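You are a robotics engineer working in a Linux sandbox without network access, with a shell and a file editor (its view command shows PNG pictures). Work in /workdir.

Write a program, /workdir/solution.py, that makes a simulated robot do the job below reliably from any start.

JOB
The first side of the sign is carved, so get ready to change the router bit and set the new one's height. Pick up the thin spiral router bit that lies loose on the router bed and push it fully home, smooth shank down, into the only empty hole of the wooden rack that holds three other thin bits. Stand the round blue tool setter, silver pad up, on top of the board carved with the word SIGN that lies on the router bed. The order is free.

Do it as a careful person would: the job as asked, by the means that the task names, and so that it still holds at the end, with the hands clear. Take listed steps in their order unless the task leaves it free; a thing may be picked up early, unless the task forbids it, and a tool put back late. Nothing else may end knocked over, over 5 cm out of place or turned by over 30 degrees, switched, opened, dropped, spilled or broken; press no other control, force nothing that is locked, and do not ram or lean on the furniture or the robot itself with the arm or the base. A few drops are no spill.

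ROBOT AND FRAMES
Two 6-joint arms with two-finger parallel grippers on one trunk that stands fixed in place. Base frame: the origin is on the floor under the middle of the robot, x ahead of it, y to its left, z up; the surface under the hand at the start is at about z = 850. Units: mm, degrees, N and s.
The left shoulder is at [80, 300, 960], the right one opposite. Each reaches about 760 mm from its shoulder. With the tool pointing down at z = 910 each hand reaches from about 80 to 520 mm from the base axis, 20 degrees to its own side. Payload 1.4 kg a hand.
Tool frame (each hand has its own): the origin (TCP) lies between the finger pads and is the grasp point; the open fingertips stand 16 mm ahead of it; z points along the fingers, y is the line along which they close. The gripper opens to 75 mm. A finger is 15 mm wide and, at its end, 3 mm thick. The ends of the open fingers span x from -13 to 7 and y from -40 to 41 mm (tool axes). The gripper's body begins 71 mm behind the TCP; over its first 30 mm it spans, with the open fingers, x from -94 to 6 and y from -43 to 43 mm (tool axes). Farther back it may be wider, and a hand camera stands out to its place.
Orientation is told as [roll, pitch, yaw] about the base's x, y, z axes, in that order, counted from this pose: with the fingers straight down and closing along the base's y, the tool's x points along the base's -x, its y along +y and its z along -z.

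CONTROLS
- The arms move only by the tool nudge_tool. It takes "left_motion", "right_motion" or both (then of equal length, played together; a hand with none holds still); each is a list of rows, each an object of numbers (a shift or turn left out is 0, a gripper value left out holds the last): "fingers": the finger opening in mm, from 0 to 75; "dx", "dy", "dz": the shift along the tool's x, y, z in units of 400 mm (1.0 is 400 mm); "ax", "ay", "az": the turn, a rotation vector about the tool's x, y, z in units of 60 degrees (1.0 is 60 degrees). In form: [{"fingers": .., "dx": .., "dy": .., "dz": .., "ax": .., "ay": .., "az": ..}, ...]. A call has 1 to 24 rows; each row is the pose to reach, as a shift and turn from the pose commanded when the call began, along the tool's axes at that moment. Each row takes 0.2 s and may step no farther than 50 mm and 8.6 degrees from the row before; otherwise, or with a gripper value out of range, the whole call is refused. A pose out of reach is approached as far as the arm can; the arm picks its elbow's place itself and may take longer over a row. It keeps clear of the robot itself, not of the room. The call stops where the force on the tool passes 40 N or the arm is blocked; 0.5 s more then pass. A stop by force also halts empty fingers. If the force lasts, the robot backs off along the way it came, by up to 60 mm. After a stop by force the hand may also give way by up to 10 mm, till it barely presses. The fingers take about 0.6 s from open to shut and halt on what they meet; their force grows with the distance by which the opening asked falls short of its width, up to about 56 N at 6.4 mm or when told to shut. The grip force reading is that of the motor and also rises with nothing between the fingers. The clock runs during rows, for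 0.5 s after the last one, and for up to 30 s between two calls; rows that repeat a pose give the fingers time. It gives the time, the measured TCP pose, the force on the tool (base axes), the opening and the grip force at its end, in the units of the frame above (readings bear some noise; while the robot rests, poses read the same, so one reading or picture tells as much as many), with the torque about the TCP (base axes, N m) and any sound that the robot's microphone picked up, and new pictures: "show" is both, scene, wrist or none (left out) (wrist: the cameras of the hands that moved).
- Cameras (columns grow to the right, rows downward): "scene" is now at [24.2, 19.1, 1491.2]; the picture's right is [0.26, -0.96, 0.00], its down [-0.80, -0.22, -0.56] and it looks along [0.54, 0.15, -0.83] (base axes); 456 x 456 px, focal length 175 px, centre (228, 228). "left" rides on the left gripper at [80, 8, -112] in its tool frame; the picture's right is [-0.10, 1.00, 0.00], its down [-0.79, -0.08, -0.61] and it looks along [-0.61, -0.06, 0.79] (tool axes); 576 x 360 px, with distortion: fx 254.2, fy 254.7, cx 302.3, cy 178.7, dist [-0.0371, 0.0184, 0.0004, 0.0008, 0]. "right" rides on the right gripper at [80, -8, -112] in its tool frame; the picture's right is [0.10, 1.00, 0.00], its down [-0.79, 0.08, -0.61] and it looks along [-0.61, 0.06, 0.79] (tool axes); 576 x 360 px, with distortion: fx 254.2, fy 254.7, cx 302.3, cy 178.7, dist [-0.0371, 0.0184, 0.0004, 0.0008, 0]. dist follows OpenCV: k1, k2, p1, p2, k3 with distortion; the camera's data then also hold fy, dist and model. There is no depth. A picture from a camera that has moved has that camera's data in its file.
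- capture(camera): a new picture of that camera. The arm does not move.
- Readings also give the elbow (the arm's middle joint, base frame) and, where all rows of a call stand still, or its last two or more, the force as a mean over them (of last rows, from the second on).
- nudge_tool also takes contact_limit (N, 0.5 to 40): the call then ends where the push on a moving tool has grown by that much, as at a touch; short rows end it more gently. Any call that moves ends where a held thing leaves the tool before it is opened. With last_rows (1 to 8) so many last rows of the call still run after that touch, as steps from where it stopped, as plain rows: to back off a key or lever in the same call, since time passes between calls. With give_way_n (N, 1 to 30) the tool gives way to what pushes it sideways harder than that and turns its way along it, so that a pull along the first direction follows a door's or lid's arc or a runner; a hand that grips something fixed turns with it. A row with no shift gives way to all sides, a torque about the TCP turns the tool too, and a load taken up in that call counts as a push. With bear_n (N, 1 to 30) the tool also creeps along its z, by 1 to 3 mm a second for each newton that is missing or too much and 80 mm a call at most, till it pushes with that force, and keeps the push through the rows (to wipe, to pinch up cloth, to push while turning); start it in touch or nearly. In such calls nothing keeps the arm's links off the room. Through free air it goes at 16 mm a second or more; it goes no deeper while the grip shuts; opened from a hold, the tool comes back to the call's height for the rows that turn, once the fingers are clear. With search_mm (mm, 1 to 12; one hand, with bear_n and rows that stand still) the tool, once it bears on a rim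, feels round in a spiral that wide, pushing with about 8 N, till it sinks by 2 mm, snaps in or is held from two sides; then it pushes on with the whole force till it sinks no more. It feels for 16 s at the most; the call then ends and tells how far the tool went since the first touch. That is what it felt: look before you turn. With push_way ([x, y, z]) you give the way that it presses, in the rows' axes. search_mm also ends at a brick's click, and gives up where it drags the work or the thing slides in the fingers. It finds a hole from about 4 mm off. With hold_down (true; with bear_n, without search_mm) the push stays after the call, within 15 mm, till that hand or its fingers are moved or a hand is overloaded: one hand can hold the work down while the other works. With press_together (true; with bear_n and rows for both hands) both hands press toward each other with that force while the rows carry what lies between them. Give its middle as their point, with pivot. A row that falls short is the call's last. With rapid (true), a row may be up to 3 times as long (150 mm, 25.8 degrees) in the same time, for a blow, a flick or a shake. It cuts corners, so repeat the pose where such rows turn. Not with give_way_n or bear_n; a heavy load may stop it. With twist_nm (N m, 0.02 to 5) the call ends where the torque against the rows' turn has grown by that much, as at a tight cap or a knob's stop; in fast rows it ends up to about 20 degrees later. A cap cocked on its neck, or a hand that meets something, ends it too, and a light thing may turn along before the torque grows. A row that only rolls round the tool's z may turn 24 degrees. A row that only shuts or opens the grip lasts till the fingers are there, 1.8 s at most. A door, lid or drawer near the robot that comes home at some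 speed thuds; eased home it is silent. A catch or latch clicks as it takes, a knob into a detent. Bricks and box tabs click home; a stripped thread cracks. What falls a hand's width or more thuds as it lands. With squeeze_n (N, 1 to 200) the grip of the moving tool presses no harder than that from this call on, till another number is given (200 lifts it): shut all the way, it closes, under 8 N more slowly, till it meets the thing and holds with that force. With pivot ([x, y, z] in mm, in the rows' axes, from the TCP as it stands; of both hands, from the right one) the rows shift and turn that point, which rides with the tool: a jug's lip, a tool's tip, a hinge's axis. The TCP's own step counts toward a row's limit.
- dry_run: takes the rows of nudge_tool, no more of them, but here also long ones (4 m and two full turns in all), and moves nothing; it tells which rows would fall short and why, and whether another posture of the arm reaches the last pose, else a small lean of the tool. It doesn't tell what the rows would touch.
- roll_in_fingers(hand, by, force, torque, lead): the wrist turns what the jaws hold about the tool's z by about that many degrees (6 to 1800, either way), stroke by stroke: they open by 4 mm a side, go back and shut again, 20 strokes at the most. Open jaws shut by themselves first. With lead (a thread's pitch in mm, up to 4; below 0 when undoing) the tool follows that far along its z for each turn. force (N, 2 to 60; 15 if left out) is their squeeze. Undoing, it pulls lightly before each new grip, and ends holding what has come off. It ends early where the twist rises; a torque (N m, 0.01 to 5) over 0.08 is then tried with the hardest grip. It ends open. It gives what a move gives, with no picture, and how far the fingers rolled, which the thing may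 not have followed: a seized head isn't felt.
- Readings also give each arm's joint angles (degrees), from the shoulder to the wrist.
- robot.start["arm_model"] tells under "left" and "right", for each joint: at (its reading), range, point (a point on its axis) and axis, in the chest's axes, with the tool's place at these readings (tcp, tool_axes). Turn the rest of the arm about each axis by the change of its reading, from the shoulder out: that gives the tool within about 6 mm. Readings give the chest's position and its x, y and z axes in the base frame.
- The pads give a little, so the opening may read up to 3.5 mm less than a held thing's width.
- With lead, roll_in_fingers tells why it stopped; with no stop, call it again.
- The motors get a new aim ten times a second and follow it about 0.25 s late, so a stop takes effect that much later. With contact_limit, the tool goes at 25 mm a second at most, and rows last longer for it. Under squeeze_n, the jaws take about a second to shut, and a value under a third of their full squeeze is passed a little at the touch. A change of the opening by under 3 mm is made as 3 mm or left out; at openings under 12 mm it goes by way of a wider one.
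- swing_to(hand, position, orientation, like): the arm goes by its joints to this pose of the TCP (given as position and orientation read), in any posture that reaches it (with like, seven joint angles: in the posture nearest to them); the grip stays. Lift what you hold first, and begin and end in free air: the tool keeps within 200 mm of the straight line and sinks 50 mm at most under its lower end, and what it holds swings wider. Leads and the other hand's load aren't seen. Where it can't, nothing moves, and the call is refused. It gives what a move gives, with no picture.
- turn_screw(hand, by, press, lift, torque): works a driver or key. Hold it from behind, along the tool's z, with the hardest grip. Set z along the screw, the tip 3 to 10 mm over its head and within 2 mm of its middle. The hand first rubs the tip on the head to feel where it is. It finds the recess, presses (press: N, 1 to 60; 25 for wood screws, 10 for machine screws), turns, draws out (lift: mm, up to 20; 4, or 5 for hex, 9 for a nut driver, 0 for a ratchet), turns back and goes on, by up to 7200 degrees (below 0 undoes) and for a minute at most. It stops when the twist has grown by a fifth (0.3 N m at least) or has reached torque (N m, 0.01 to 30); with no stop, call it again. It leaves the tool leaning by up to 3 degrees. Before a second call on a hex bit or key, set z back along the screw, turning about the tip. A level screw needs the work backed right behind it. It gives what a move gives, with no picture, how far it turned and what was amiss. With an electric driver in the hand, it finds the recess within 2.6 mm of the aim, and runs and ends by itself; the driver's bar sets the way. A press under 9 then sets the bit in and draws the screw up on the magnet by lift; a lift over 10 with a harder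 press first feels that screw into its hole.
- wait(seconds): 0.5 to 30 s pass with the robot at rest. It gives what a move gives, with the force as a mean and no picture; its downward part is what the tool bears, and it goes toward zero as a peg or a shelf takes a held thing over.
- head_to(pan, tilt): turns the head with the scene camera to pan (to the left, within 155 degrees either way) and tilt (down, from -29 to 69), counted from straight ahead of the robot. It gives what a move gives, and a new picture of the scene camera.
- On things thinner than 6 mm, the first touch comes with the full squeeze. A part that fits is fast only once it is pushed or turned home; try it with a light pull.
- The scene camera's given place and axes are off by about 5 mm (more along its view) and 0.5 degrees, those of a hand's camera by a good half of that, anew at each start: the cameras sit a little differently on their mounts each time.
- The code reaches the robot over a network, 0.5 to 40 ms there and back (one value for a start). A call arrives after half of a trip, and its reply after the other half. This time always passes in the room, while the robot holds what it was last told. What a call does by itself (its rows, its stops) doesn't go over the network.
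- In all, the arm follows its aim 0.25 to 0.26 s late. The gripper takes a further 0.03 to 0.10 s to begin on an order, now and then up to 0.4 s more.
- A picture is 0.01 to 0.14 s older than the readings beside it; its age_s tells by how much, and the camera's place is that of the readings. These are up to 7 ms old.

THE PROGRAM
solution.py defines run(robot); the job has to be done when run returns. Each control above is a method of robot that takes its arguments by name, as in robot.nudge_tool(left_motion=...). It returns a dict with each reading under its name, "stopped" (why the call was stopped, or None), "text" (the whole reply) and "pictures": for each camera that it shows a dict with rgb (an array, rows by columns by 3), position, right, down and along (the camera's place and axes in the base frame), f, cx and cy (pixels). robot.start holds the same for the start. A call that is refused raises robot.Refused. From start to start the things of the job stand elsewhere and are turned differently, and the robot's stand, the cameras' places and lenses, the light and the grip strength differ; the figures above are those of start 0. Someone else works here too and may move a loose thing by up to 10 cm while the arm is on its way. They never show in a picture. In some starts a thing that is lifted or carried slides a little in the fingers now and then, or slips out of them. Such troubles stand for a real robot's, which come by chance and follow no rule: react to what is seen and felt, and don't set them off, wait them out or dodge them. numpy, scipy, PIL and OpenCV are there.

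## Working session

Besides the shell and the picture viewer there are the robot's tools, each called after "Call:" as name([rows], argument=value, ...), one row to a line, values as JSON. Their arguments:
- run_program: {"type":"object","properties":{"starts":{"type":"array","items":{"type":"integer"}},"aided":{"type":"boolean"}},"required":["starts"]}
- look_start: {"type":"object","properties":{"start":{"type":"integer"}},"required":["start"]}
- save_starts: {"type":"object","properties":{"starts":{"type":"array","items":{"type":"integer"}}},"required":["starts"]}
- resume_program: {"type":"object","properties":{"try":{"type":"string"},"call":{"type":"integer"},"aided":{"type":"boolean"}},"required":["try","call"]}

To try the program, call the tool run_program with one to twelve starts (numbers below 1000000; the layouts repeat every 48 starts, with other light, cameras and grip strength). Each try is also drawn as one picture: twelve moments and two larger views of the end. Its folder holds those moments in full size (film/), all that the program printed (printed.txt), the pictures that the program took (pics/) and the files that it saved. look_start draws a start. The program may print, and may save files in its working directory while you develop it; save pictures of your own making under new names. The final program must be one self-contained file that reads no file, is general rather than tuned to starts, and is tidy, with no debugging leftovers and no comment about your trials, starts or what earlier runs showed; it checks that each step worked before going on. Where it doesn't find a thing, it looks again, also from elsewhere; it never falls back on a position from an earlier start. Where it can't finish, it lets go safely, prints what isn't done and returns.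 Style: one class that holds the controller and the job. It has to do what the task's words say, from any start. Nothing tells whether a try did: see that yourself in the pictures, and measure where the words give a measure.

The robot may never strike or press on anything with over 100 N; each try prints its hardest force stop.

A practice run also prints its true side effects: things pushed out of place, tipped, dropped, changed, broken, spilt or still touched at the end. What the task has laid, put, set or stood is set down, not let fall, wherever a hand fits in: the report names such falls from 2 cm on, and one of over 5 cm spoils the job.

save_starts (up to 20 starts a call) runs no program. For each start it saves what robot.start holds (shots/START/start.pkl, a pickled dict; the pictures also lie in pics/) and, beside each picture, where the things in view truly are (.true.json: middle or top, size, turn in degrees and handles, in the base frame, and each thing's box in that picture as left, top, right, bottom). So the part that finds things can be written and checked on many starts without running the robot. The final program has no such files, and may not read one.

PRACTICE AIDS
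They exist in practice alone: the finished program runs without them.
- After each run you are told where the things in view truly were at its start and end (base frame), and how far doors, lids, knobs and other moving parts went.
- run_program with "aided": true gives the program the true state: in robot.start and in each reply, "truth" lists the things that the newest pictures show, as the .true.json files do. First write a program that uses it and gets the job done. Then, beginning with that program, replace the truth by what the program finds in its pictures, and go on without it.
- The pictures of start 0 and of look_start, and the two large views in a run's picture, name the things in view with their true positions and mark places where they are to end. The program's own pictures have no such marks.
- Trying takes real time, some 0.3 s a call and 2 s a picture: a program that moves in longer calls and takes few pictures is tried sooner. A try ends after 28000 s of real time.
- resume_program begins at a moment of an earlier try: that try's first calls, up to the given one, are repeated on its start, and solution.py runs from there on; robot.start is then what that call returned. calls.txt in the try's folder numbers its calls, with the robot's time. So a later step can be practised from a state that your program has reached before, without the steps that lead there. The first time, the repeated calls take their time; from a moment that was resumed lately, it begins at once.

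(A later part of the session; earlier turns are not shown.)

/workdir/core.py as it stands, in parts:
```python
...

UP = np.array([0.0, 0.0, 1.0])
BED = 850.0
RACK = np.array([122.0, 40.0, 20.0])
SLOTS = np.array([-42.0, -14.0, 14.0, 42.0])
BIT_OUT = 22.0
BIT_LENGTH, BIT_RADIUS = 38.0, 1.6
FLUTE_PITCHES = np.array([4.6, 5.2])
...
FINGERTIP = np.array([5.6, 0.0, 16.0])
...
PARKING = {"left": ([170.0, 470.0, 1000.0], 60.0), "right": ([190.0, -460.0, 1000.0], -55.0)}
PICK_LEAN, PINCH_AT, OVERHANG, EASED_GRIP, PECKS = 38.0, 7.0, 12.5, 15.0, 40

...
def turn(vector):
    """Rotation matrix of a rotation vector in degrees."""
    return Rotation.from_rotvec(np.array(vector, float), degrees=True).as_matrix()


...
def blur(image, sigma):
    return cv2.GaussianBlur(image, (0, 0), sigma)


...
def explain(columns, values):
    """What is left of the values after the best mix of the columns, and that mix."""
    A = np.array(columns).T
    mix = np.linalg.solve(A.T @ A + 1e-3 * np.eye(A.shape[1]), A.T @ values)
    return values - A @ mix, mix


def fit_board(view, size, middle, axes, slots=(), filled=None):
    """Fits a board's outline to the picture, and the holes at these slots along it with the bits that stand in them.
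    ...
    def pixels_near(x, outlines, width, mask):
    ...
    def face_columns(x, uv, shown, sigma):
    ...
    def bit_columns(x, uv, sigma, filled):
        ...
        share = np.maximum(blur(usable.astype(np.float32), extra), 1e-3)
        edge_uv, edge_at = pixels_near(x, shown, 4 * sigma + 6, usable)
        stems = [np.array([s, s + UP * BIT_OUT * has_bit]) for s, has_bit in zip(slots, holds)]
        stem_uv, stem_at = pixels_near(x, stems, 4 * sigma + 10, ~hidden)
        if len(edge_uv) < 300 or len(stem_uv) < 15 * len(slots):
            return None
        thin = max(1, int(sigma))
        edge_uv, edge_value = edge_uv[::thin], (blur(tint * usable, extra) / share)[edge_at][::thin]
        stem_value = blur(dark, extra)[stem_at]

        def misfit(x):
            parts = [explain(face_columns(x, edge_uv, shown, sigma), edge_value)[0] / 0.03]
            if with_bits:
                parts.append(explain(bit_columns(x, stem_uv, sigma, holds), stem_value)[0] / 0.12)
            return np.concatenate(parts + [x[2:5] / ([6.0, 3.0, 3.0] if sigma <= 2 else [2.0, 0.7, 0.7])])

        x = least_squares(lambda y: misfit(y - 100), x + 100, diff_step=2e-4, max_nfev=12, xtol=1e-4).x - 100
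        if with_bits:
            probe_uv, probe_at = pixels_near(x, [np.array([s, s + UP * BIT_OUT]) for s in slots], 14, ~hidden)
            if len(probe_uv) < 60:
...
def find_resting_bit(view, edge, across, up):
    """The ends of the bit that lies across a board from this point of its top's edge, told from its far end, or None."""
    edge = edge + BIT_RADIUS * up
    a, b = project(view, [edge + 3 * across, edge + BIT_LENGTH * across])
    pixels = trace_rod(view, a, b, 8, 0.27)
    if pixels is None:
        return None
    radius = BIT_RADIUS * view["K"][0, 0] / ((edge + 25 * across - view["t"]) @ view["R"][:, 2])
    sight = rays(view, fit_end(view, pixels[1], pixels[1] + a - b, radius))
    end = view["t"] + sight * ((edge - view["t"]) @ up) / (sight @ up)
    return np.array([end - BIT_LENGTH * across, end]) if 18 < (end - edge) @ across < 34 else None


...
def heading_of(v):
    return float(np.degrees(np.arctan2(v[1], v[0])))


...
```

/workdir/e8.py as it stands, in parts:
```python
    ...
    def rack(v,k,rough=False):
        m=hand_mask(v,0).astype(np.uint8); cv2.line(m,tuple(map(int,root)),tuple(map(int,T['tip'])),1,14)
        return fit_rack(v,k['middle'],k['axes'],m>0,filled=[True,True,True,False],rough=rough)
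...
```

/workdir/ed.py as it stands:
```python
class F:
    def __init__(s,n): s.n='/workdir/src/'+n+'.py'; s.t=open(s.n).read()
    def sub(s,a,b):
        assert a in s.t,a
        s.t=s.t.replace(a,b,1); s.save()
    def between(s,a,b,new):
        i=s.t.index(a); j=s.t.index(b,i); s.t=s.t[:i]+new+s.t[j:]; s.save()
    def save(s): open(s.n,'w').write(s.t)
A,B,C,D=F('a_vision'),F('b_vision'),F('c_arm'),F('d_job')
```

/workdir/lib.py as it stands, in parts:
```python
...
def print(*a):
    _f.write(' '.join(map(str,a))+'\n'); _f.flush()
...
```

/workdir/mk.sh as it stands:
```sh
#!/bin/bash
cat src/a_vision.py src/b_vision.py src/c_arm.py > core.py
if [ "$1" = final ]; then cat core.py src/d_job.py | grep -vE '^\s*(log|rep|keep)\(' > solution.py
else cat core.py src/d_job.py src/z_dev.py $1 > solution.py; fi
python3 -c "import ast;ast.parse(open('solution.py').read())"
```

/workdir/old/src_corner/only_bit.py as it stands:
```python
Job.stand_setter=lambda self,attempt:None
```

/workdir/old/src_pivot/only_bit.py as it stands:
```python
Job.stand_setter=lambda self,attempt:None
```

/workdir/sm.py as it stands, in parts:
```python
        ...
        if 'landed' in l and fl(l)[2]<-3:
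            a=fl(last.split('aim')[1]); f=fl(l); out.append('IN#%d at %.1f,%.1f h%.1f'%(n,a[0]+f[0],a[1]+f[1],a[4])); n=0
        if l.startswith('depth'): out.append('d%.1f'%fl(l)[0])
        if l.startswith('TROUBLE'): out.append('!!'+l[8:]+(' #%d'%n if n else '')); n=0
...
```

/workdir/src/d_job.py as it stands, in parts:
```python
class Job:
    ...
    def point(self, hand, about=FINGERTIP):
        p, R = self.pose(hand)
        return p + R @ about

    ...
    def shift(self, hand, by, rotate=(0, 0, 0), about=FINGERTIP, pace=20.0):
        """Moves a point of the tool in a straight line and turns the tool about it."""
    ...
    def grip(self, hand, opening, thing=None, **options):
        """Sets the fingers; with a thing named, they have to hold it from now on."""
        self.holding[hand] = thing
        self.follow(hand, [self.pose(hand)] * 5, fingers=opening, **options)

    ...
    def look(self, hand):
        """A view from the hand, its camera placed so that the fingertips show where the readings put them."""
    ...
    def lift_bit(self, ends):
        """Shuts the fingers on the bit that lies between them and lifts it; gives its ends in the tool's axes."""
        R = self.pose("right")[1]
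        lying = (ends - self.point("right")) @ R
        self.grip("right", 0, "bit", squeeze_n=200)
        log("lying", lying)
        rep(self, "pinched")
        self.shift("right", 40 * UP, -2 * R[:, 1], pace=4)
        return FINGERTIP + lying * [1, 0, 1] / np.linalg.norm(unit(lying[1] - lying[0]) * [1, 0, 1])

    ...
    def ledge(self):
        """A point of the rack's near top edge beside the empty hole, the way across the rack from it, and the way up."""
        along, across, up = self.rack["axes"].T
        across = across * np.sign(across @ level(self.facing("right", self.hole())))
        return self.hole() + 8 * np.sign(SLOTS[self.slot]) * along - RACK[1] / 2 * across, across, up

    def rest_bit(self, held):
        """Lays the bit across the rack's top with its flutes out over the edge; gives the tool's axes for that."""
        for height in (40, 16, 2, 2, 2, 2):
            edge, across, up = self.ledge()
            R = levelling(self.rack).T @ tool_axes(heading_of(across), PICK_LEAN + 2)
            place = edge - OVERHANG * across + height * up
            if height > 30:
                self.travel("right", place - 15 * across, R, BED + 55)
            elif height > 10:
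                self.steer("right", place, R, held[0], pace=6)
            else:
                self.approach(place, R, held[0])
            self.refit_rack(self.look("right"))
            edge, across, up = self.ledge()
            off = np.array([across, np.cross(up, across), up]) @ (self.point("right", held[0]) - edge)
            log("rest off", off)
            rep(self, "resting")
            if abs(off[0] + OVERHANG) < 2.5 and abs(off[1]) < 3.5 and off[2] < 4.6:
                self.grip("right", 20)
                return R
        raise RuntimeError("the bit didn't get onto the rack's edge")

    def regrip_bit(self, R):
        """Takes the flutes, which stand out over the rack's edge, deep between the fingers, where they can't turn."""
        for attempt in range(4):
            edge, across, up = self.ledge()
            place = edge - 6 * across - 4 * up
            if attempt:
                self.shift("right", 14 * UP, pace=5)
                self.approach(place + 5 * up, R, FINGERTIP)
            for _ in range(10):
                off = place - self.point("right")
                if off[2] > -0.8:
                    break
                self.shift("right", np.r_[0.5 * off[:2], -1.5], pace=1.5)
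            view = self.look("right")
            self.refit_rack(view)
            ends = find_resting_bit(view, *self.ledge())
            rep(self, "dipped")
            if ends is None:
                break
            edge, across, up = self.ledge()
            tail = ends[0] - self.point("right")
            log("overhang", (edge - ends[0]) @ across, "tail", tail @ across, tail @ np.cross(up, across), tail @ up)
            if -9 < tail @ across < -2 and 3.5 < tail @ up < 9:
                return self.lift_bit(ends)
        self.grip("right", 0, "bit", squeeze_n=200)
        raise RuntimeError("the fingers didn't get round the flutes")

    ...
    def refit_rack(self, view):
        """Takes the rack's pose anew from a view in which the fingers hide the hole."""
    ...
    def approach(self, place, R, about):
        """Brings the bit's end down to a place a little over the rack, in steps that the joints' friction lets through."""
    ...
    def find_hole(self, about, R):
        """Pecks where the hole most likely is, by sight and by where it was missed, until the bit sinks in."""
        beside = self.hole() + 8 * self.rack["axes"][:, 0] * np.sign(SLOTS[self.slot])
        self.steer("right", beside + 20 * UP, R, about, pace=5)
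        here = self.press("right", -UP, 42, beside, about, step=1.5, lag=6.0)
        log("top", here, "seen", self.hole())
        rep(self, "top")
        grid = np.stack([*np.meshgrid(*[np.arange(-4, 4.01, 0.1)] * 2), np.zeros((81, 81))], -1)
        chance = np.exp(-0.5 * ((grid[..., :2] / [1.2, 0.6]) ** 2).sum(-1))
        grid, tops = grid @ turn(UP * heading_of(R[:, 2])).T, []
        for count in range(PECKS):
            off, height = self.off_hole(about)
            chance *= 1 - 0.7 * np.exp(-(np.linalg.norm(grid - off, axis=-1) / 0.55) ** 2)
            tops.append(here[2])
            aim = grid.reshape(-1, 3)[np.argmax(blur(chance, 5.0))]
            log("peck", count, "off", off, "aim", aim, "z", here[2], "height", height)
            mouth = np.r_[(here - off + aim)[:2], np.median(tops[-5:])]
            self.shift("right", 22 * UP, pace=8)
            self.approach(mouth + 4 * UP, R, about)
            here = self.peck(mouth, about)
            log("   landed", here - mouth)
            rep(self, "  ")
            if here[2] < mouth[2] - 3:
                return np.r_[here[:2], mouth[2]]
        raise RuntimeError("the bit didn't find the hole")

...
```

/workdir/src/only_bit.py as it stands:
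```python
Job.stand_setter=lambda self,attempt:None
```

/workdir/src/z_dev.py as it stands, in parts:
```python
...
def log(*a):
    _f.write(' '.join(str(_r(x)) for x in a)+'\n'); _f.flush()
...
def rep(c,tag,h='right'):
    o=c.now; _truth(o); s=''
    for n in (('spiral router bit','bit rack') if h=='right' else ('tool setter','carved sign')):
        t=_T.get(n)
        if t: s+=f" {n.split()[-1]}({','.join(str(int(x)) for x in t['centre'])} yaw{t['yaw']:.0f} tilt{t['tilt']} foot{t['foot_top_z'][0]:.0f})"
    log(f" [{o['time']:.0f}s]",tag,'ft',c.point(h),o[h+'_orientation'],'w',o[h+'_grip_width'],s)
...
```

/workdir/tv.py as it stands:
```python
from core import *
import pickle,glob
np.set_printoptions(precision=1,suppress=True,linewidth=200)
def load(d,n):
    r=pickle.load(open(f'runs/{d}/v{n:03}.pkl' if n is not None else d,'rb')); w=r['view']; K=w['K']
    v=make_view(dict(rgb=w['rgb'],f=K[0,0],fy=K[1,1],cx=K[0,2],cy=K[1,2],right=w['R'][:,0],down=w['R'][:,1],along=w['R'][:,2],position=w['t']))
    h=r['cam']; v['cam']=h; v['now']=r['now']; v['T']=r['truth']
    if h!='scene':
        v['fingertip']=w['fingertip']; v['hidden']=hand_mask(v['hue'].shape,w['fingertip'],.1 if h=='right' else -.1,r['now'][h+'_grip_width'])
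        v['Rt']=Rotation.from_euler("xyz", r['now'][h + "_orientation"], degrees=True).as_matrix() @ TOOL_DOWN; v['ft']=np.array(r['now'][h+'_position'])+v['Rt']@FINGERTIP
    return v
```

View /workdir/v/a.png

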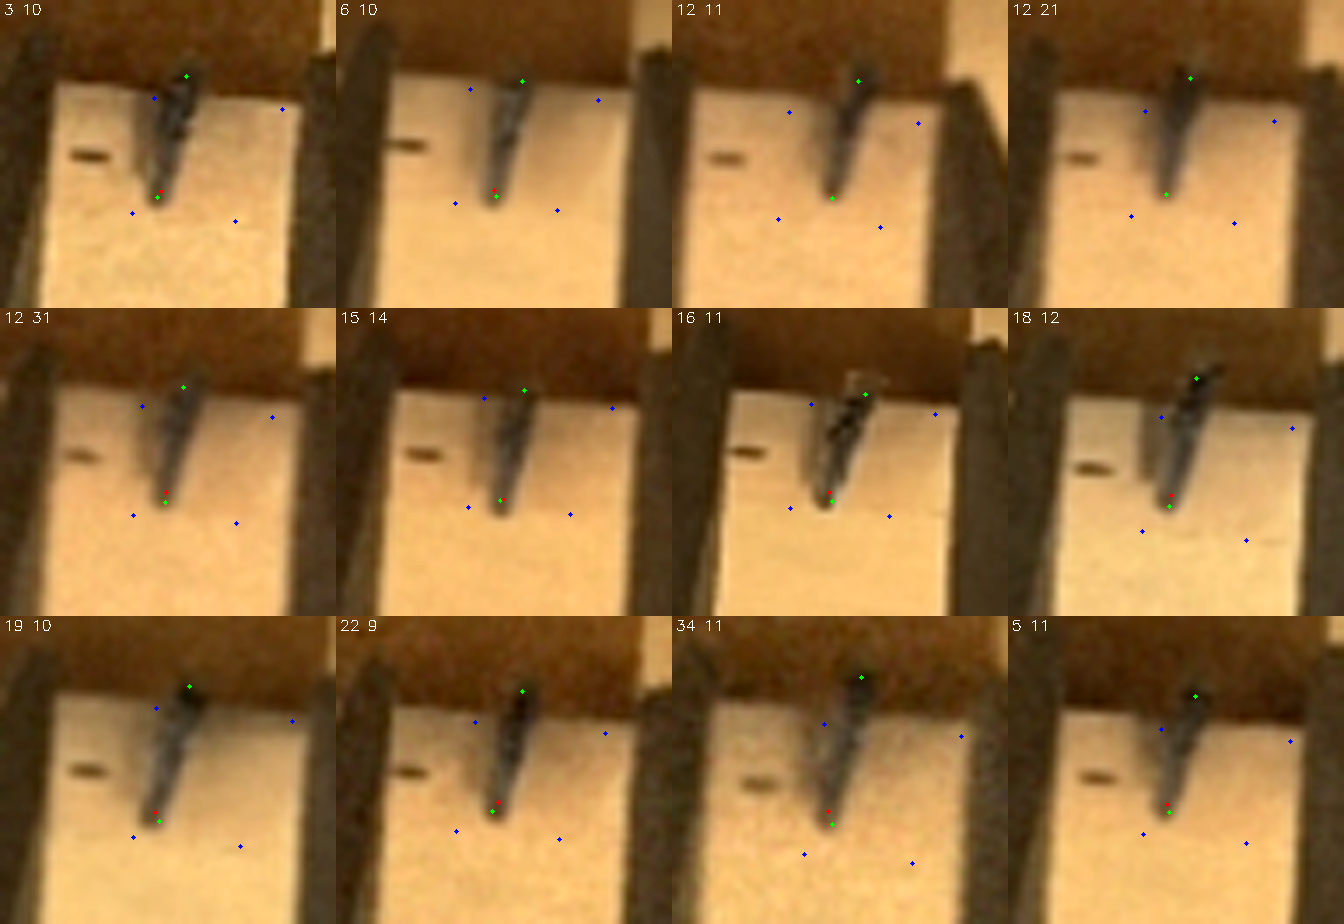

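```bash
cd /workdir && cp -r src old/src_regrip1 && cat > e12.py <<'E'
from ed import *
A.sub('''        stem_value = blur(dark, extra)[stem_at]
''','''        stem_value = blur(dark, extra)[stem_at]
        crease_uv, crease_at = pixels_near(x, [face[[0, 3]] for face in shown if face is not ring], 3 * sigma + 4, usable)
        light = blur(rgb[..., 0], extra)[crease_at] / np.median(rgb[..., 0][usable])
''')
A.sub('''            if with_bits:
                parts.append(explain(bit_columns(x, stem_uv, sigma, holds), stem_value)[0] / 0.12)
''','''            if with_bits:
                parts.append(explain(bit_columns(x, stem_uv, sigma, holds), stem_value)[0] / 0.12)
            if with_bits and len(light) > 50:
                parts.append(explain(face_columns(x, crease_uv, shown, sigma), light)[0] / LW[0])
''')
A.sub("UP = np.array","LW = [0.12]\nUP = np.array")
E
python3 e12.py && ./mk.sh src/only_bit.py && cat > t37.py <<'E'
from tv import *
import sys,re,core
cases=pickle.load(open('rest.pkl','rb')); seen={}
for c in cases:
    seen[c['run']]=seen.get(c['run'],0)+1
    if seen[c['run']]>2: continue
    v=load(c['run'],c['n']); out=[]
    for lw in (1e3,0.15,0.06):
        core.LW[0]=lw
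        r=fit_board(v,RACK,c['rack']['middle'],c['rack']['axes'],SLOTS,[1,1,1,0])
        al,ac,up=r['axes'].T; ac=-ac; edge=r['middle']+50*al-20*ac; e=find_resting_bit(v,edge,ac,up)
        out.append('   none             ' if e is None else '%5.1f tail %5.1f %4.1f'%((edge-e[0])@ac-(-20-c['bit'][0]+19),(e[0]-v['ft'])@ac,(e[0]-v['ft'])@up)); out[-1]+=' %5.1f %5.1f'%tuple(np.degrees(up[:2]))
    print(c['run'],c['n'],' | '.join(out))
E
python3 t37.py
```

```text
034_start3 10   2.9 tail  -6.8  5.3   4.0   0.0 |   3.2 tail  -6.8  4.7   2.9   0.3 |   3.2 tail  -6.6  4.4   2.4   0.4
034_start6 10   3.0 tail  -6.2  5.8  -2.4  -5.2 |   2.7 tail  -6.2  5.4  -3.1  -5.0 |   0.2 tail  -2.0  4.4  -2.8  -4.6
035_start12 11    none                1.8   0.2 |   3.6 tail -11.0  2.7   0.2   1.0 |   3.1 tail -10.9  2.6  -0.1   1.1
035_start12 21    none                1.7   0.4 |    none                0.8   0.5 |   4.2 tail -16.0  5.2  -0.5   0.7
035_start15 14   0.9 tail  -1.3  5.3   3.1   0.9 |   0.8 tail  -1.3  5.2   3.1   1.0 |   0.6 tail  -1.5  5.3   3.1   0.9
035_start15 15   3.7 tail  -7.0  5.7   3.2   0.6 |   3.4 tail  -6.6  5.5   2.9   0.6 |   3.2 tail  -6.5  5.3   2.7   0.7
035_start16 11   4.1 tail  -7.8  7.7  -0.5  -3.7 |   4.3 tail  -7.8  7.2  -1.4  -3.7 |   4.2 tail  -7.8  7.0  -1.8  -3.6
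035_start18 12   4.6 tail -15.5  7.3   3.9  -1.6 |   3.0 tail -11.6  5.6   2.7  -1.0 |   2.6 tail -11.2  5.4   2.4  -0.9
035_start18 13    none                4.2  -1.5 |   3.3 tail  -9.3  3.3   2.7  -0.9 |   3.0 tail  -9.0  3.0   2.3  -0.9
035_start19 10   3.6 tail  -9.5  5.2  -4.5   2.2 |   3.2 tail  -8.9  4.8  -5.0   2.3 |   2.7 tail  -8.3  4.5  -5.3   2.4
035_start19 11   3.1 tail  -7.8  7.0  -3.6   2.3 |   3.1 tail  -6.8  6.0  -5.1   2.7 |   3.3 tail  -6.9  5.9  -5.3   2.6
035_start22 9   3.8 tail -13.2  5.3   0.6   0.5 |   3.5 tail -13.0  5.0  -0.0   0.6 |   3.2 tail -12.7  4.6  -0.7   0.7
035_start22 10   3.9 tail -12.7  6.4   1.3   0.0 |   3.1 tail -12.5  6.3   1.1   0.2 |   1.9 tail -11.6  5.5  -0.2   0.5
035_start34 11   4.5 tail -13.4  5.6  -0.5   0.2 |   2.9 tail -10.4  4.3  -1.4   0.7 |   2.4 tail -10.1  4.0  -1.8   0.8
035_start34 12   4.2 tail -13.1  5.9  -0.2   0.3 |   3.5 tail -12.1  5.4  -0.9   0.4 |   2.8 tail -11.5  4.9  -1.7   0.6
035_start5 11   3.7 tail -11.1  8.5   1.3  -0.2 |   2.5 tail  -9.5  7.7   0.4   0.1 |   2.1 tail  -8.6  7.2  -0.1   0.4
035_start5 12   4.3 tail -14.4  6.0   1.7  -0.6 |   3.4 tail -13.6  5.4   0.8  -0.4 |   1.4 tail  -9.2  4.0   0.1   0.3
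```

```bash
cd /workdir && cat > t38.py <<'E'
from tv import *
import sys,re,core
def pecks(run):
    L=open(f'runs/{run}/log.txt').read().split('\n'); out=[]
    for i,l in enumerate(L):
        if l.startswith('peck'):
            j=i-1; ref=L[j]
            while '<v' not in L[j]: j-=1
            f=[float(x) for x in re.findall(r'-?\d+\.?\d*',ref)]
            out.append((int(re.search(r'v(\d+)',L[j])[1]),np.array(f[:3]),f[-2:]))
    return out
for run in ('035_start18','035_start19','035_start22','035_start16','035_start12'):
    res={lw:[] for lw in (1e3,0.15,0.06)}
    for n,mid,tl in pecks(run)[:14]:
        v=load(run,n); ax=turn([-tl[1],tl[0],0])@turn(UP*90)
        for lw in res:
            core.LW[0]=lw; r=fit_board(v,RACK,mid,ax,SLOTS,[1,1,1,0])
            hole=r['middle']+42*r['axes'][:,0]
            p=v['ft']+v['Rt']@np.array([-30,0,19.]); up=r['axes'][:,2]
            h=(p-hole)@up; s=p-v['t']; q=p-s*h/(s@up)
            # hole in reading frame, slid along the sight to the level of the point
            s2=hole-v['t']; hh=hole+s2*h/(s2@up)
            res[lw].append(np.r_[hh[:2],h,np.degrees(up[:2])])
    for lw,a in res.items():
        a=np.array(a); d=np.diff(a,axis=0)
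        print(run,lw,'rms diff',np.round(np.sqrt((d**2).mean(0)/2),2).tolist(),'mean',np.round(a.mean(0),2).tolist())
E
python3 t38.py
```

```text
035_start18 1000.0 rms diff [0.44, 0.53, 1.23, 0.11, 0.58] mean [532.82, -330.9, -1.69, -0.03, 1.16]
035_start18 0.15 rms diff [0.44, 0.53, 1.2, 0.11, 0.57] mean [532.82, -330.9, -1.69, -0.03, 1.17]
035_start18 0.06 rms diff [0.44, 0.53, 1.12, 0.11, 0.53] mean [532.83, -330.89, -1.69, -0.05, 1.17]
035_start19 1000.0 rms diff [0.6, 0.59, 0.72, 0.17, 0.34] mean [473.86, -266.3, -0.38, -1.7, -0.72]
035_start19 0.15 rms diff [0.6, 0.59, 0.72, 0.18, 0.35] mean [473.87, -266.29, -0.42, -1.7, -0.74]
035_start19 0.06 rms diff [0.6, 0.57, 0.7, 0.18, 0.35] mean [473.88, -266.28, -0.61, -1.69, -0.81]
035_start22 1000.0 rms diff [0.19, 0.52, 0.72, 0.18, 0.32] mean [429.93, -327.34, 1.55, -0.21, 1.0]
035_start22 0.15 rms diff [0.19, 0.52, 0.7, 0.18, 0.32] mean [429.93, -327.33, 1.5, -0.21, 0.98]
035_start22 0.06 rms diff [0.2, 0.53, 0.66, 0.17, 0.3] mean [429.94, -327.3, 1.3, -0.21, 0.91]
035_start16 1000.0 rms diff [1.01, 0.4, 1.85, 0.21, 1.01] mean [477.18, -280.09, 1.72, -3.42, -2.98]
035_start16 0.15 rms diff [1.01, 0.41, 1.65, 0.21, 0.94] mean [477.18, -280.07, 1.54, -3.41, -3.04]
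035_start16 0.06 rms diff [1.01, 0.43, 1.01, 0.18, 0.69] mean [477.19, -280.04, 1.1, -3.4, -3.21]
035_start12 1000.0 rms diff [0.15, 0.64, 3.62, 0.57, 1.58] mean [480.75, -276.19, -0.1, 1.95, -0.26]
035_start12 0.15 rms diff [0.15, 0.63, 3.63, 0.57, 1.58] mean [480.75, -276.19, -0.22, 1.97, -0.31]
035_start12 0.06 rms diff [0.17, 0.6, 3.4, 0.55, 1.49] mean [480.76, -276.18, -0.4, 1.99, -0.39]
```

```bash
cd /workdir && cat > t39.py <<'E'
import re,glob,numpy as np
fl=lambda l:[float(x) for x in re.findall(r'-?\d+\.?\d*',l)]
rows=[]
for d in sorted(glob.glob('runs/03[45]*')):
    L=open(d+'/log.txt').read().split('\n'); last=None
    def st(l):
        f=fl(l.split('ft')[1]); b=fl(l.split('bit(')[1]); r=fl(l.split('rack(')[1]); return np.array(f[:3]),f[3:6],np.array(b[:3]),r
    for i,l in enumerate(L):
        if 'at bit' in l: a=st(l); ia=i
        if 'pinched' in l and i-ia<5:
            p=st(l); h=np.radians(a[1][2]); fw=np.array([np.cos(h),np.sin(h),0]); last=((p[0]-a[0])@fw,(p[2]-a[2])@fw,fl(L[i-1])[:3],a[1][1])
        if l.startswith('rest off') and fl(l)[2]<8 and last:
            s=st(L[i+1]); err=s[3][0]-20-s[2][0]+19+fl(l)[0]
            rows.append((last[0],last[1],err)); print(d[5:],'hand %.1f bit %.1f err %.1f'%rows[-1],last[2:]); last=None
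a=np.array(rows); print(np.polyfit(a[:,0],a[:,2],1),np.polyfit(a[:,0]-a[:,1],a[:,2],1),a[:,2].std(),(a[:,2]-a[:,0]).std(),(a[:,2]-a[:,0]+a[:,1]).std())
E
python3 t39.py
```

```text
034_start12 hand 5.0 bit 4.8 err 2.6 ([3.39, 3.69, -5.24], -39.2)
034_start3 hand 5.3 bit 5.0 err 0.2 ([3.66, 0.82, -5.56], -38.2)
034_start6 hand 2.5 bit 1.5 err -4.0 ([3.09, -0.89, -4.58], -39.1)
035_start12 hand 2.5 bit 2.7 err 3.3 ([3.75, 2.88, -5.52], -39.4)
035_start12 hand 4.1 bit 3.5 err 3.4 ([3.8, 0.95, -5.44], -38.5)
035_start12 hand 5.7 bit 4.5 err 1.0 ([4.06, 1.05, -5.77], -38.9)
035_start15 hand 3.9 bit 6.6 err -3.4 ([2.77, 0.71, -4.75], -39.4)
035_start16 hand 3.4 bit 2.6 err -2.4 ([3.82, -1.77, -5.42], -39.6)
035_start18 hand 3.6 bit 1.0 err 4.5 ([3.87, 1.4, -5.88], -39.2)
035_start18 hand 2.5 bit 2.4 err -1.8 ([5.51, -1.0, -7.27], -39.3)
035_start19 hand 3.3 bit 3.4 err -1.2 ([3.34, 2.46, -4.53], -39.5)
035_start22 hand 3.0 bit 2.0 err 2.1 ([4.54, 1.43, -5.98], -39.2)
035_start22 hand 3.6 bit 2.9 err -0.6 ([5.59, -0.0, -6.76], -38.7)
035_start34 hand 4.5 bit 2.0 err 4.8 ([3.81, -0.48, -5.13], -38.0)
035_start34 hand 2.0 bit 1.8 err 0.4 ([4.96, 0.12, -6.21], -39.5)
035_start34 hand 2.0 bit 2.0 err 1.4 ([3.89, 0.15, -5.35], -39.7)
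035_start34 hand 4.2 bit 2.2 err 1.2 ([4.94, 0.97, -6.25], -38.9)
035_start5 hand 3.3 bit 1.0 err 3.5 ([5.18, 0.49, -6.85], -39.5)
035_start5 hand 4.0 bit 2.0 err 2.8 ([3.34, -0.56, -5.02], -39.4)
035_start5 hand 2.6 bit 1.8 err 1.5 ([3.23, -0.18, -5.08], -39.7)
035_start5 hand 2.1 bit 0.8 err 0.4 ([3.9, 0.6, -5.53], -39.3)
035_start5 hand 4.1 bit 1.0 err 4.6 ([3.78, -0.58, -5.36], -39.1)
035_start5 hand 3.0 bit 0.6 err 2.8 ([4.8, -0.76, -6.41], -39.5)
[ 0.52464543 -0.65435538] [ 1.25661897 -0.03589297] 2.45657291212571 2.4461311122145655 1.9226707700946815
```

```bash
cd /workdir && cat > e13.py <<'E'
from ed import *
A.sub("LW = [0.12]\n",""); A.sub("/ LW[0])","/ 0.1)")
A.sub("38.0, 7.0, 12.5, 15.0, 40","38.0, 7.0, 10.5, 15.0, 40")
A.sub("BIT_LENGTH, BIT_RADIUS = 38.0, 1.6","BIT_LENGTH, BIT_RADIUS, UNSEEN_END = 38.0, 1.6, 2.8")
B.sub("(sight @ up)\n    return np.array([end - BIT_LENGTH * across, end]) if 18 < (end - edge) @ across < 34 else None","(sight @ up) + UNSEEN_END * across\n    return np.array([end - BIT_LENGTH * across, end]) if 17 < (end - edge) @ across < 38 else None")
D.sub("if abs(off[0] + OVERHANG) < 2.5 and","if abs(off[0] + OVERHANG) < 2.0 and")
D.sub("for height in (40, 16, 2, 2, 2, 2):","for height in (40, 16) + (2,) * 6:")
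D.between('''        for attempt in range(4):
            edge, across, up = self.ledge()''','''        self.grip("right", 0, "bit", squeeze_n=200)
        raise''','''        overhang = OVERHANG
        for attempt in range(5):
            edge, across, up = self.ledge()
            place = edge - max(5.5, overhang - 5) * across - 4 * up
            if attempt:
                self.shift("right", 14 * UP, pace=5)
                self.approach(place + 5 * up, R, FINGERTIP)
            for _ in range(10):
                off = place - self.point("right")
                if off[2] > -0.8:
                    break
                self.shift("right", np.r_[0.5 * off[:2], -1.5], pace=1.5)
            view = self.look("right")
            self.refit_rack(view)
            edge, across, up = self.ledge()
            ends = find_resting_bit(view, edge, across, up)
            rep(self, "dipped")
            if ends is not None:
                overhang, tail = (edge - ends[0]) @ across, ends[0] - self.point("right")
                log("overhang", overhang, "tail", tail @ across, tail @ np.cross(up, across), tail @ up)
                if -8.5 < tail @ across < 0 and 3.5 < tail @ up < 9:
                    return self.lift_bit(ends)
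''')
D.sub("/ [1.2, 0.6]) ** 2)","/ [0.9, 0.6]) ** 2)")
D.sub('''        grid, tops = grid @ turn(UP * heading_of(R[:, 2])).T, []
''','''        grid, tops, aim, drift = grid @ turn(UP * heading_of(R[:, 2])).T, [], np.zeros(3), np.zeros(3)
''')
D.sub('''            tops.append(here[2])
''','''            drift += 0.3 * np.clip(off - aim, -1, 1) * (count > 1)
            tops.append(here[2])
''')
D.sub("(here - off + aim)[:2]","(here - off + aim - drift)[:2]")
D.sub('''"z", here[2], "height", height)''','''"z", here[2], "height", height, "drift", drift)''')
E
python3 e13.py && ./mk.sh src/only_bit.py && python3 - <<'E'
import re
s=open('/workdir/sm.py').read()
s=s.replace("a=fl(last.split('aim')[1]); f=fl(l); out.append('IN#%d at %.1f,%.1f h%.1f'%(n,a[0]+f[0],a[1]+f[1],a[4])); n=0","a=fl(last.split('aim')[1])+[0,0]; f=fl(l); out.append('IN#%d at %.1f,%.1f h%.1f'%(n,a[0]+f[0]-a[5],a[1]+f[1]-a[6],a[4])); n=0")
s=s.replace("out.append('d%.1f'%fl(l)[0])","out.append('d%.1f (%.1f,%.1f)'%tuple(fl(l)[:3]))")
open('/workdir/sm.py','w').write(s)
E
```

```text
(no output)
```

Call:
run_program(starts=[34,5,18,19,20,21], aided=true)

```text
start 34: the program ran to its end; ended at 2724 s after 2621 calls; force stops 0; side effects: bit rack was pushed out of place; picture: runs/036_start34/film.png
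truly, at the start (base frame, mm): spiral router bit middle [619.0, -130.0, 852.0], turned 90.0 degrees; front bit rack hole top [630.0, -228.0, 854.0], turned 180.0 degrees; tool setter middle [512.0, 120.0, 858.0], turned 145.0 degrees; carved sign middle [589.0, 368.0, 856.0], turned 57.0 degrees; tool setter pad middle [512.0, 120.0, 868.0], slid to -0.0 (shut 0.0, open 3.0); bit rack middle [630.0, -270.0, 860.0], turned 180.0 degrees; hold-down clamp middle [811.0, 221.0, 860.0], turned 91.0 degrees; collet spanner middle [823.0, -298.0, 852.0], turned 0.0 degrees; program dial middle [785.0, -515.0, 909.0], turned to 180.0 degrees (shut 0.0, open 180.0)
truly, at the end (base frame, mm): spiral router bit middle [696.0, -257.0, 871.0], turned 63.0 degrees; front bit rack hole top [700.0, -265.0, 854.0], turned 153.0 degrees; tool setter middle [512.0, 120.0, 858.0], turned 145.0 degrees; carved sign middle [589.0, 368.0, 856.0], turned 57.0 degrees
truly, parts that move: tool setter pad slides from 0 (shut) to 3 (open) mm: -0 at the start, -0 to -0 on the way, -0 at the end; program dial turns from 0 (shut) to 180 (open) degrees: 180 at the start, 180 to 180 on the way, 180 at the end; power switch turns from 0 (shut) to 90 (open) degrees: 0 at the start, 0 to 0 on the way, 0 at the end; emergency stop button slides from 0 (shut) to 8 (open) mm: 0 at the start, 0 to 0 on the way, 0 at the end; forward jog key slides from 0 (shut) to 3 (open) mm: -0 at the start, -0 to -0 on the way, -0 at the end; down jog key slides from 0 (shut) to 3 (open) mm: -0 at the start, -0 to -0 on the way, -0 at the end; right jog key slides from 0 (shut) to 3 (open) mm: -0 at the start, -0 to -0 on the way, -0 at the end; up jog key slides from 0 (shut) to 3 (open) mm: -0 at the start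, -0 to -0 on the way, -0 at the end
Not done: the spiral bit is not home in the rack (the rack is not seen under the bit).

start 5: the program ran to its end; ended at 3228 s after 3135 calls; force stops 0; side effects: bit rack was pushed out of place; picture: runs/036_start5/film.png
truly, at the start (base frame, mm): front bit rack hole top [580.0, -278.0, 854.0], turned 180.0 degrees; tool setter middle [585.0, 99.0, 858.0], turned 4.0 degrees; carved sign middle [622.0, 383.0, 856.0], turned 147.0 degrees; bit rack middle [580.0, -320.0, 860.0], turned 180.0 degrees; tool setter pad middle [585.0, 99.0, 868.0], slid to -0.0 (shut 0.0, open 3.0); collet spanner middle [773.0, -348.0, 852.0], turned 0.0 degrees; hold-down clamp middle [761.0, 171.0, 860.0], turned 91.0 degrees; pin block middle [755.0, -125.0, 860.0], turned -90.0 degrees; program dial middle [735.0, -565.0, 909.0], turned to 180.0 degrees (shut 0.0, open 180.0)
truly, at the end (base frame, mm): front bit rack hole top [661.0, -329.0, 854.0], turned 145.0 degrees; tool setter middle [585.0, 99.0, 858.0], turned 4.0 degrees; carved sign middle [622.0, 383.0, 856.0], turned 147.0 degrees
truly, parts that move: tool setter pad slides from 0 (shut) to 3 (open) mm: -0 at the start, -0 to -0 on the way, -0 at the end; program dial turns from 0 (shut) to 180 (open) degrees: 180 at the start, 180 to 180 on the way, 180 at the end; home key slides from 0 (shut) to 3 (open) mm: -0 at the start, -0 to -0 on the way, -0 at the end; pause key slides from 0 (shut) to 3 (open) mm: -0 at the start, -0 to -0 on the way, -0 at the end; power switch turns from 0 (shut) to 90 (open) degrees: 0 at the start, 0 to 0 on the way, 0 at the end; start key slides from 0 (shut) to 3 (open) mm: -0 at the start, -0 to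 -0 on the way, -0 at the end; emergency stop button slides from 0 (shut) to 8 (open) mm: 0 at the start, 0 to 0 on the way, 0 at the end; down jog key slides from 0 (shut) to 3 (open) mm: -0 at the start, -0 to -0 on the way, -0 at the end
Not done: the spiral bit is not home in the rack (the hole is out of the right hand's reach).

start 18: the program ran to its end; ended at 207 s after 185 calls; force stops 0; side effects: none; picture: runs/036_start18/film.png
truly, at the start (base frame, mm): spiral router bit middle [519.0, -230.0, 852.0], turned 90.0 degrees; front bit rack hole top [530.0, -328.0, 854.0], turned 180.0 degrees; tool setter middle [508.0, 56.0, 858.0], turned 76.0 degrees; carved sign middle [473.0, 313.0, 856.0], turned 58.0 degrees; bit rack middle [530.0, -370.0, 860.0], turned 180.0 degrees; tool setter pad middle [508.0, 56.0, 868.0], slid to -0.0 (shut 0.0, open 3.0); pin block middle [705.0, -175.0, 860.0], turned -90.0 degrees; forward jog key middle [670.0, -503.0, 903.0], slid to -0.0 (shut 0.0, open 3.0); collet spanner middle [723.0, -398.0, 852.0], turned 0.0 degrees; left jog key middle [695.0, -476.0, 903.0], slid to -0.0 (shut 0.0, open 3.0); wing nut middle [709.0, 121.0, 876.0], turned -90.0 degrees; hold-down clamp middle [711.0, 121.0, 860.0], turned 91.0 degrees; clamp bolt middle [709.0, 121.0, 863.0], turned -90.0 degrees; down jog key middle [666.0, -558.0, 903.0], slid to -0.0 (shut 0.0, open 3.0); right jog key middle [695.0, -530.0, 903.0], slid to -0.0 (shut 0.0, open 3.0); back jog key middle [720.0, -503.0, 903.0], slid to -0.0 (shut 0.0, open 3.0)
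truly, at the end (base frame, mm): spiral router bit middle [532.0, -329.0, 873.0], turned 132.0 degrees; front bit rack hole top [531.0, -329.0, 854.0], turned 180.0 degrees; tool setter middle [508.0, 56.0, 858.0], turned 76.0 degrees; carved sign middle [473.0, 313.0, 856.0], turned 58.0 degrees; fine router bit middle [531.0, -413.0, 873.0], turned 180.0 degrees; ball-nose router bit middle [531.0, -385.0, 873.0], turned 180.0 degrees; engraving router bit middle [531.0, -357.0, 873.0], turned 180.0 degrees; bit rack middle [531.0, -371.0, 860.0], turned 180.0 degrees
truly, parts that move: tool setter pad slides from 0 (shut) to 3 (open) mm: -0 at the start, -0 to -0 on the way, -0 at the end; forward jog key slides from 0 (shut) to 3 (open) mm: -0 at the start, -0 to -0 on the way, -0 at the end; left jog key slides from 0 (shut) to 3 (open) mm: -0 at the start, -0 to -0 on the way, -0 at the end; down jog key slides from 0 (shut) to 3 (open) mm: -0 at the start, -0 to -0 on the way, -0 at the end; right jog key slides from 0 (shut) to 3 (open) mm: -0 at the start, -0 to -0 on the way, -0 at the end; back jog key slides from 0 (shut) to 3 (open) mm: -0 at the start, -0 to -0 on the way, -0 at the end; home key slides from 0 (shut) to 3 (open) mm: -0 at the start, -0 to -0 on the way, -0 at the end; up jog key slides from 0 (shut) to 3 (open) mm: -0 at the start, -0 to -0 on the way, -0 at the end

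start 19: the program ran to its end; ended at 1565 s after 1524 calls; force stops 1, the hardest at 42 N; side effects: bit rack was pushed out of place; picture: runs/036_start19/film.png
truly, at the start (base frame, mm): spiral router bit middle [469.0, -180.0, 852.0], turned 90.0 degrees; front bit rack hole top [480.0, -278.0, 854.0], turned 180.0 degrees; tool setter middle [476.0, 45.0, 858.0], turned 101.0 degrees; carved sign middle [433.0, 386.0, 856.0], turned -175.0 degrees; engraving router bit middle [480.0, -306.0, 873.0], turned 180.0 degrees; bit rack middle [480.0, -320.0, 860.0], turned 180.0 degrees; ball-nose router bit middle [480.0, -334.0, 873.0], turned 180.0 degrees; tool setter pad middle [476.0, 45.0, 868.0], slid to -0.0 (shut 0.0, open 3.0); forward jog key middle [620.0, -453.0, 903.0], slid to -0.0 (shut 0.0, open 3.0); locating pin middle [610.0, -125.0, 876.0], turned -90.0 degrees; collet spanner middle [673.0, -348.0, 852.0], turned 0.0 degrees; hold-down clamp middle [661.0, 171.0, 860.0], turned 91.0 degrees; locating pin middle [640.0, -125.0, 876.0], turned -90.0 degrees; down jog key middle [616.0, -508.0, 903.0], slid to -0.0 (shut 0.0, open 3.0); pin block middle [655.0, -125.0, 860.0], turned -90.0 degrees; locating pin middle [670.0, -125.0, 876.0], turned -90.0 degrees
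truly, at the end (base frame, mm): front bit rack hole top [559.0, -294.0, 854.0], turned 157.0 degrees; tool setter middle [476.0, 45.0, 858.0], turned 101.0 degrees; carved sign middle [433.0, 386.0, 856.0], turned -175.0 degrees; fine router bit middle [525.0, -371.0, 873.0], turned 155.0 degrees; ball-nose router bit middle [536.0, -346.0, 873.0], turned 156.0 degrees; bit rack middle [542.0, -332.0, 860.0], turned 157.0 degrees; engraving router bit middle [547.0, -320.0, 873.0], turned 157.0 degrees; down jog key middle [616.0, -508.0, 903.0], slid to -0.0 (shut 0.0, open 3.0); forward jog key middle [620.0, -453.0, 903.0], slid to -0.0 (shut 0.0, open 3.0)
truly, parts that move: tool setter pad slides from 0 (shut) to 3 (open) mm: -0 at the start, -0 to -0 on the way, -0 at the end; forward jog key slides from 0 (shut) to 3 (open) mm: -0 at the start, -0 to -0 on the way, -0 at the end; down jog key slides from 0 (shut) to 3 (open) mm: -0 at the start, -0 to -0 on the way, -0 at the end; home key slides from 0 (shut) to 3 (open) mm: -0 at the start, -0 to -0 on the way, -0 at the end; program dial turns from 0 (shut) to 180 (open) degrees: 180 at the start, 180 to 180 on the way, 180 at the end; left jog key slides from 0 (shut) to 3 (open) mm: -0 at the start, -0 to -0 on the way, -0 at the end; right jog key slides from 0 (shut) to 3 (open) mm: -0 at the start, -0 to -0 on the way, -0 at the end; back jog key slides from 0 (shut) to 3 (open) mm: -0 at the start, -0 to -0 on the way, -0 at the end
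Not done: the spiral bit is not home in the rack (the fingers didn't get round the flutes).

start 20: the program ran to its end; ended at 286 s after 264 calls; force stops 0; side effects: none; picture: runs/036_start20/film.png
truly, at the start (base frame, mm): front bit rack hole top [530.0, -278.0, 854.0], turned 180.0 degrees; tool setter middle [468.0, 111.0, 858.0], turned 47.0 degrees; carved sign middle [544.0, 379.0, 856.0], turned -114.0 degrees; bit rack middle [530.0, -320.0, 860.0], turned 180.0 degrees; tool setter pad middle [468.0, 111.0, 868.0], slid to -0.0 (shut 0.0, open 3.0); forward jog key middle [670.0, -453.0, 903.0], slid to -0.0 (shut 0.0, open 3.0); locating pin middle [660.0, -125.0, 876.0], turned -90.0 degrees; collet spanner middle [723.0, -348.0, 852.0], turned 0.0 degrees; hold-down clamp middle [711.0, 171.0, 860.0], turned 91.0 degrees; locating pin middle [690.0, -125.0, 876.0], turned -90.0 degrees; down jog key middle [666.0, -508.0, 903.0], slid to -0.0 (shut 0.0, open 3.0); pin block middle [705.0, -125.0, 860.0], turned -90.0 degrees; program dial middle [685.0, -565.0, 909.0], turned to 180.0 degrees (shut 0.0, open 180.0); marker pen middle [794.0, -228.0, 859.0], turned -84.0 degrees
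truly, at the end (base frame, mm): front bit rack hole top [527.0, -280.0, 854.0], turned -178.0 degrees; tool setter middle [468.0, 111.0, 858.0], turned 47.0 degrees; carved sign middle [544.0, 379.0, 856.0], turned -114.0 degrees; fine router bit middle [530.0, -364.0, 873.0], turned -178.0 degrees; ball-nose router bit middle [529.0, -336.0, 873.0], turned -178.0 degrees; engraving router bit middle [528.0, -308.0, 873.0], turned -178.0 degrees; bit rack middle [528.0, -322.0, 860.0], turned -178.0 degrees
truly, parts that move: tool setter pad slides from 0 (shut) to 3 (open) mm: -0 at the start, -0 to -0 on the way, -0 at the end; forward jog key slides from 0 (shut) to 3 (open) mm: -0 at the start, -0 to -0 on the way, -0 at the end; down jog key slides from 0 (shut) to 3 (open) mm: -0 at the start, -0 to -0 on the way, -0 at the end; program dial turns from 0 (shut) to 180 (open) degrees: 180 at the start, 180 to 180 on the way, 180 at the end; home key slides from 0 (shut) to 3 (open) mm: -0 at the start, -0 to -0 on the way, -0 at the end; pause key slides from 0 (shut) to 3 (open) mm: -0 at the start, -0 to -0 on the way, -0 at the end; start key slides from 0 (shut) to 3 (open) mm: -0 at the start, -0 to -0 on the way, -0 at the end; power switch turns from 0 (shut) to 90 (open) degrees: 0 at the start, 0 to 0 on the way, 0 at the end

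start 21: the program ran to its end; ended at 1419 s after 1376 calls; force stops 0; side effects: none; picture: runs/036_start21/film.png
truly, at the start (base frame, mm): front bit rack hole top [530.0, -228.0, 854.0], turned 180.0 degrees; tool setter middle [527.0, 171.0, 858.0], turned -106.0 degrees; carved sign middle [605.0, 393.0, 856.0], turned 90.0 degrees; ball-nose router bit middle [530.0, -284.0, 873.0], turned 180.0 degrees; bit rack middle [530.0, -270.0, 860.0], turned 180.0 degrees; engraving router bit middle [530.0, -256.0, 873.0], turned 180.0 degrees; tool setter pad middle [527.0, 171.0, 868.0], slid to -0.0 (shut 0.0, open 3.0); down jog key middle [666.0, -458.0, 903.0], slid to -0.0 (shut 0.0, open 3.0); hold-down clamp middle [711.0, 221.0, 860.0], turned 91.0 degrees; right jog key middle [695.0, -430.0, 903.0], slid to -0.0 (shut 0.0, open 3.0); collet spanner middle [723.0, -298.0, 852.0], turned 0.0 degrees; locating pin middle [660.0, -75.0, 876.0], turned -90.0 degrees; program dial middle [685.0, -515.0, 909.0], turned to 180.0 degrees (shut 0.0, open 180.0); locating pin middle [690.0, -75.0, 876.0], turned -90.0 degrees; pin block middle [705.0, -75.0, 860.0], turned -90.0 degrees; locating pin middle [720.0, -75.0, 876.0], turned -90.0 degrees
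truly, at the end (base frame, mm): front bit rack hole top [538.0, -229.0, 854.0], turned 178.0 degrees; tool setter middle [527.0, 171.0, 858.0], turned -106.0 degrees; carved sign middle [605.0, 393.0, 856.0], turned 90.0 degrees; fine router bit middle [535.0, -314.0, 873.0], turned 178.0 degrees; bit rack middle [536.0, -271.0, 860.0], turned 178.0 degrees
truly, parts that move: tool setter pad slides from 0 (shut) to 3 (open) mm: -0 at the start, -0 to -0 on the way, -0 at the end; down jog key slides from 0 (shut) to 3 (open) mm: -0 at the start, -0 to -0 on the way, -0 at the end; right jog key slides from 0 (shut) to 3 (open) mm: -0 at the start, -0 to -0 on the way, -0 at the end; program dial turns from 0 (shut) to 180 (open) degrees: 180 at the start, 180 to 180 on the way, 180 at the end; power switch turns from 0 (shut) to 90 (open) degrees: 0 at the start, 0 to 0 on the way, 0 at the end; home key slides from 0 (shut) to 3 (open) mm: -0 at the start, -0 to -0 on the way, -0 at the end; forward jog key slides from 0 (shut) to 3 (open) mm: -0 at the start, -0 to -0 on the way, -0 at the end; up jog key slides from 0 (shut) to 3 (open) mm: -0 at the start, -0 to -0 on the way, -0 at the end
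```

```bash
cd /workdir && python3 sm.py 036
```

```text
036_start5 p | rest 10.9/12 h3.1/3 | oh 8.8/11 tail -3.3,4.5 | !!the bit didn't find the hole #40 | p | rest 11.3/5 h2.8/2 | oh 12.4/4 tail -6.5,4.9 | !!the bit didn't find the hole #40 | p | rest 12.2/0 h2.4/2 | oh 10.1/-1 tail -6.5,2.4 | oh 4.9/-2 tail 5.3,5.0 | oh 5.8/-4 tail 3.7,4.4 | oh 5.9/-5 tail 2.7,3.7 | oh 2.7/-5 tail 0.6,0.0 | !!the fingers didn't get round the flutes | p | rest 12.2/-2 h2.4/2 | oh 12.7/-4 tail -7.3,6.6 | !!the bit didn't find the hole #40 | p | rest 15.2/-16 h4.9/3 | rest 9.5/-23 h3.3/2 | oh 5.3/-22 tail -7.9,1.4 | oh 1.0/-21 tail 11.9,5.0 | oh 0.8/-21 tail 0.4,-0.3 | oh 0.4/-21 tail -0.0,0.1 | !!the fingers didn't get round the flutes | p | rest 12.2/-21 h4.3/2 | oh 2.3/-20 tail 1.1,1.5 | oh 8.7/-21 tail -6.6,5.2 | !!the hole is out of the right hand's reach
036_start18 p | rest 9.8/9 h2.9/2 | oh 9.9/9 tail -4.9,6.4 | IN#2 at 0.2,0.2 h-0.4 | d16.7 (0.1,-0.8) | height 23.0 | [203s] [516, -281, 918, 132, 178] [531, -371, 180]
036_start19 p | p | rest 8.9/9 h2.1/2 | oh 5.9/9 tail 1.0,4.8 | oh 8.2/7 tail -2.0,4.3 | !!the bit didn't find the hole #40 | p | p | rest 11.0/2 h3.3/5 | oh 3.1/0 tail 0.2,4.2 | oh 1.0/1 tail 7.4,3.9 | oh 2.6/0 tail 3.8,2.6 | oh 4.4/-3 tail 3.0,3.8 | !!the fingers didn't get round the flutes | p | p | rest 11.7/-3 h2.6/3 | !!the fingers didn't get round the flutes | p | p | !!the right arm stopped: stopped in row 1 (right hand): the force on the tool passed its limit at 42 N (the readings are from after the stop); the commanded pose is now the measured one | !!the bit is not in the fingers | p | p | rest 12.0/-6 h3.1/2 | oh 2.7/-7 tail 3.4,2.7 | oh 2.1/-8 tail 7.2,3.2 | oh 2.1/-10 tail 4.5,1.4 | oh 6.4/-11 tail 0.9,0.9 | !!the fingers didn't get round the flutes
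036_start20 !!the fingers didn't get astride the bit | p | p | p | rest 10.2/11 h2.0/2 | oh 11.6/10 tail -7.5,5.0 | IN#4 at -0.8,0.2 h-0.3 | d16.8 (-0.2,-0.6) | height 24.0 | [281s] [528, -280, 873, 45, 180] [528, -322, -178]
036_start21 p | rest 10.6/10 h2.7/2 | oh 8.5/9 tail -3.4,4.3 | !!the bit didn't find the hole #40 | p | rest 10.8/11 h2.7/3 | oh 13.3/11 tail -8.2,5.1 | IN#19 at -0.2,-1.1 h-0.8 | d16.0 (0.9,-1.2) | height 24.0 | [1414s] [538, -229, 873, -172, 180] [536, -271, 178]
036_start34 p | p | rest 10.9/11 h3.2/3 | oh 9.7/10 tail -2.9,4.2 | !!the bit didn't find the hole #40 | !!the fingers didn't get astride the bit | p | rest 10.8/9 h2.2/2 | oh 7.2/8 tail -0.5,3.8 | !!the bit didn't find the hole #40 | p | p | rest 16.0/-5 h3.8/2 | rest 8.1/-12 h3.2/2 | rest 7.9/-8 h2.1/1 | rest 10.4/-9 h3.4/2 | !!the fingers didn't get round the flutes | p | p | rest 15.5/-5 h5.2/4 | rest 10.3/-11 h2.7/2 | !!the fingers didn't get round the flutes | p | p | rest 17.5/-7 h3.3/2 | rest 9.2/-14 h3.4/2 | rest 12.2/-12 h2.9/2 | !!the rack is not seen under the bit
```

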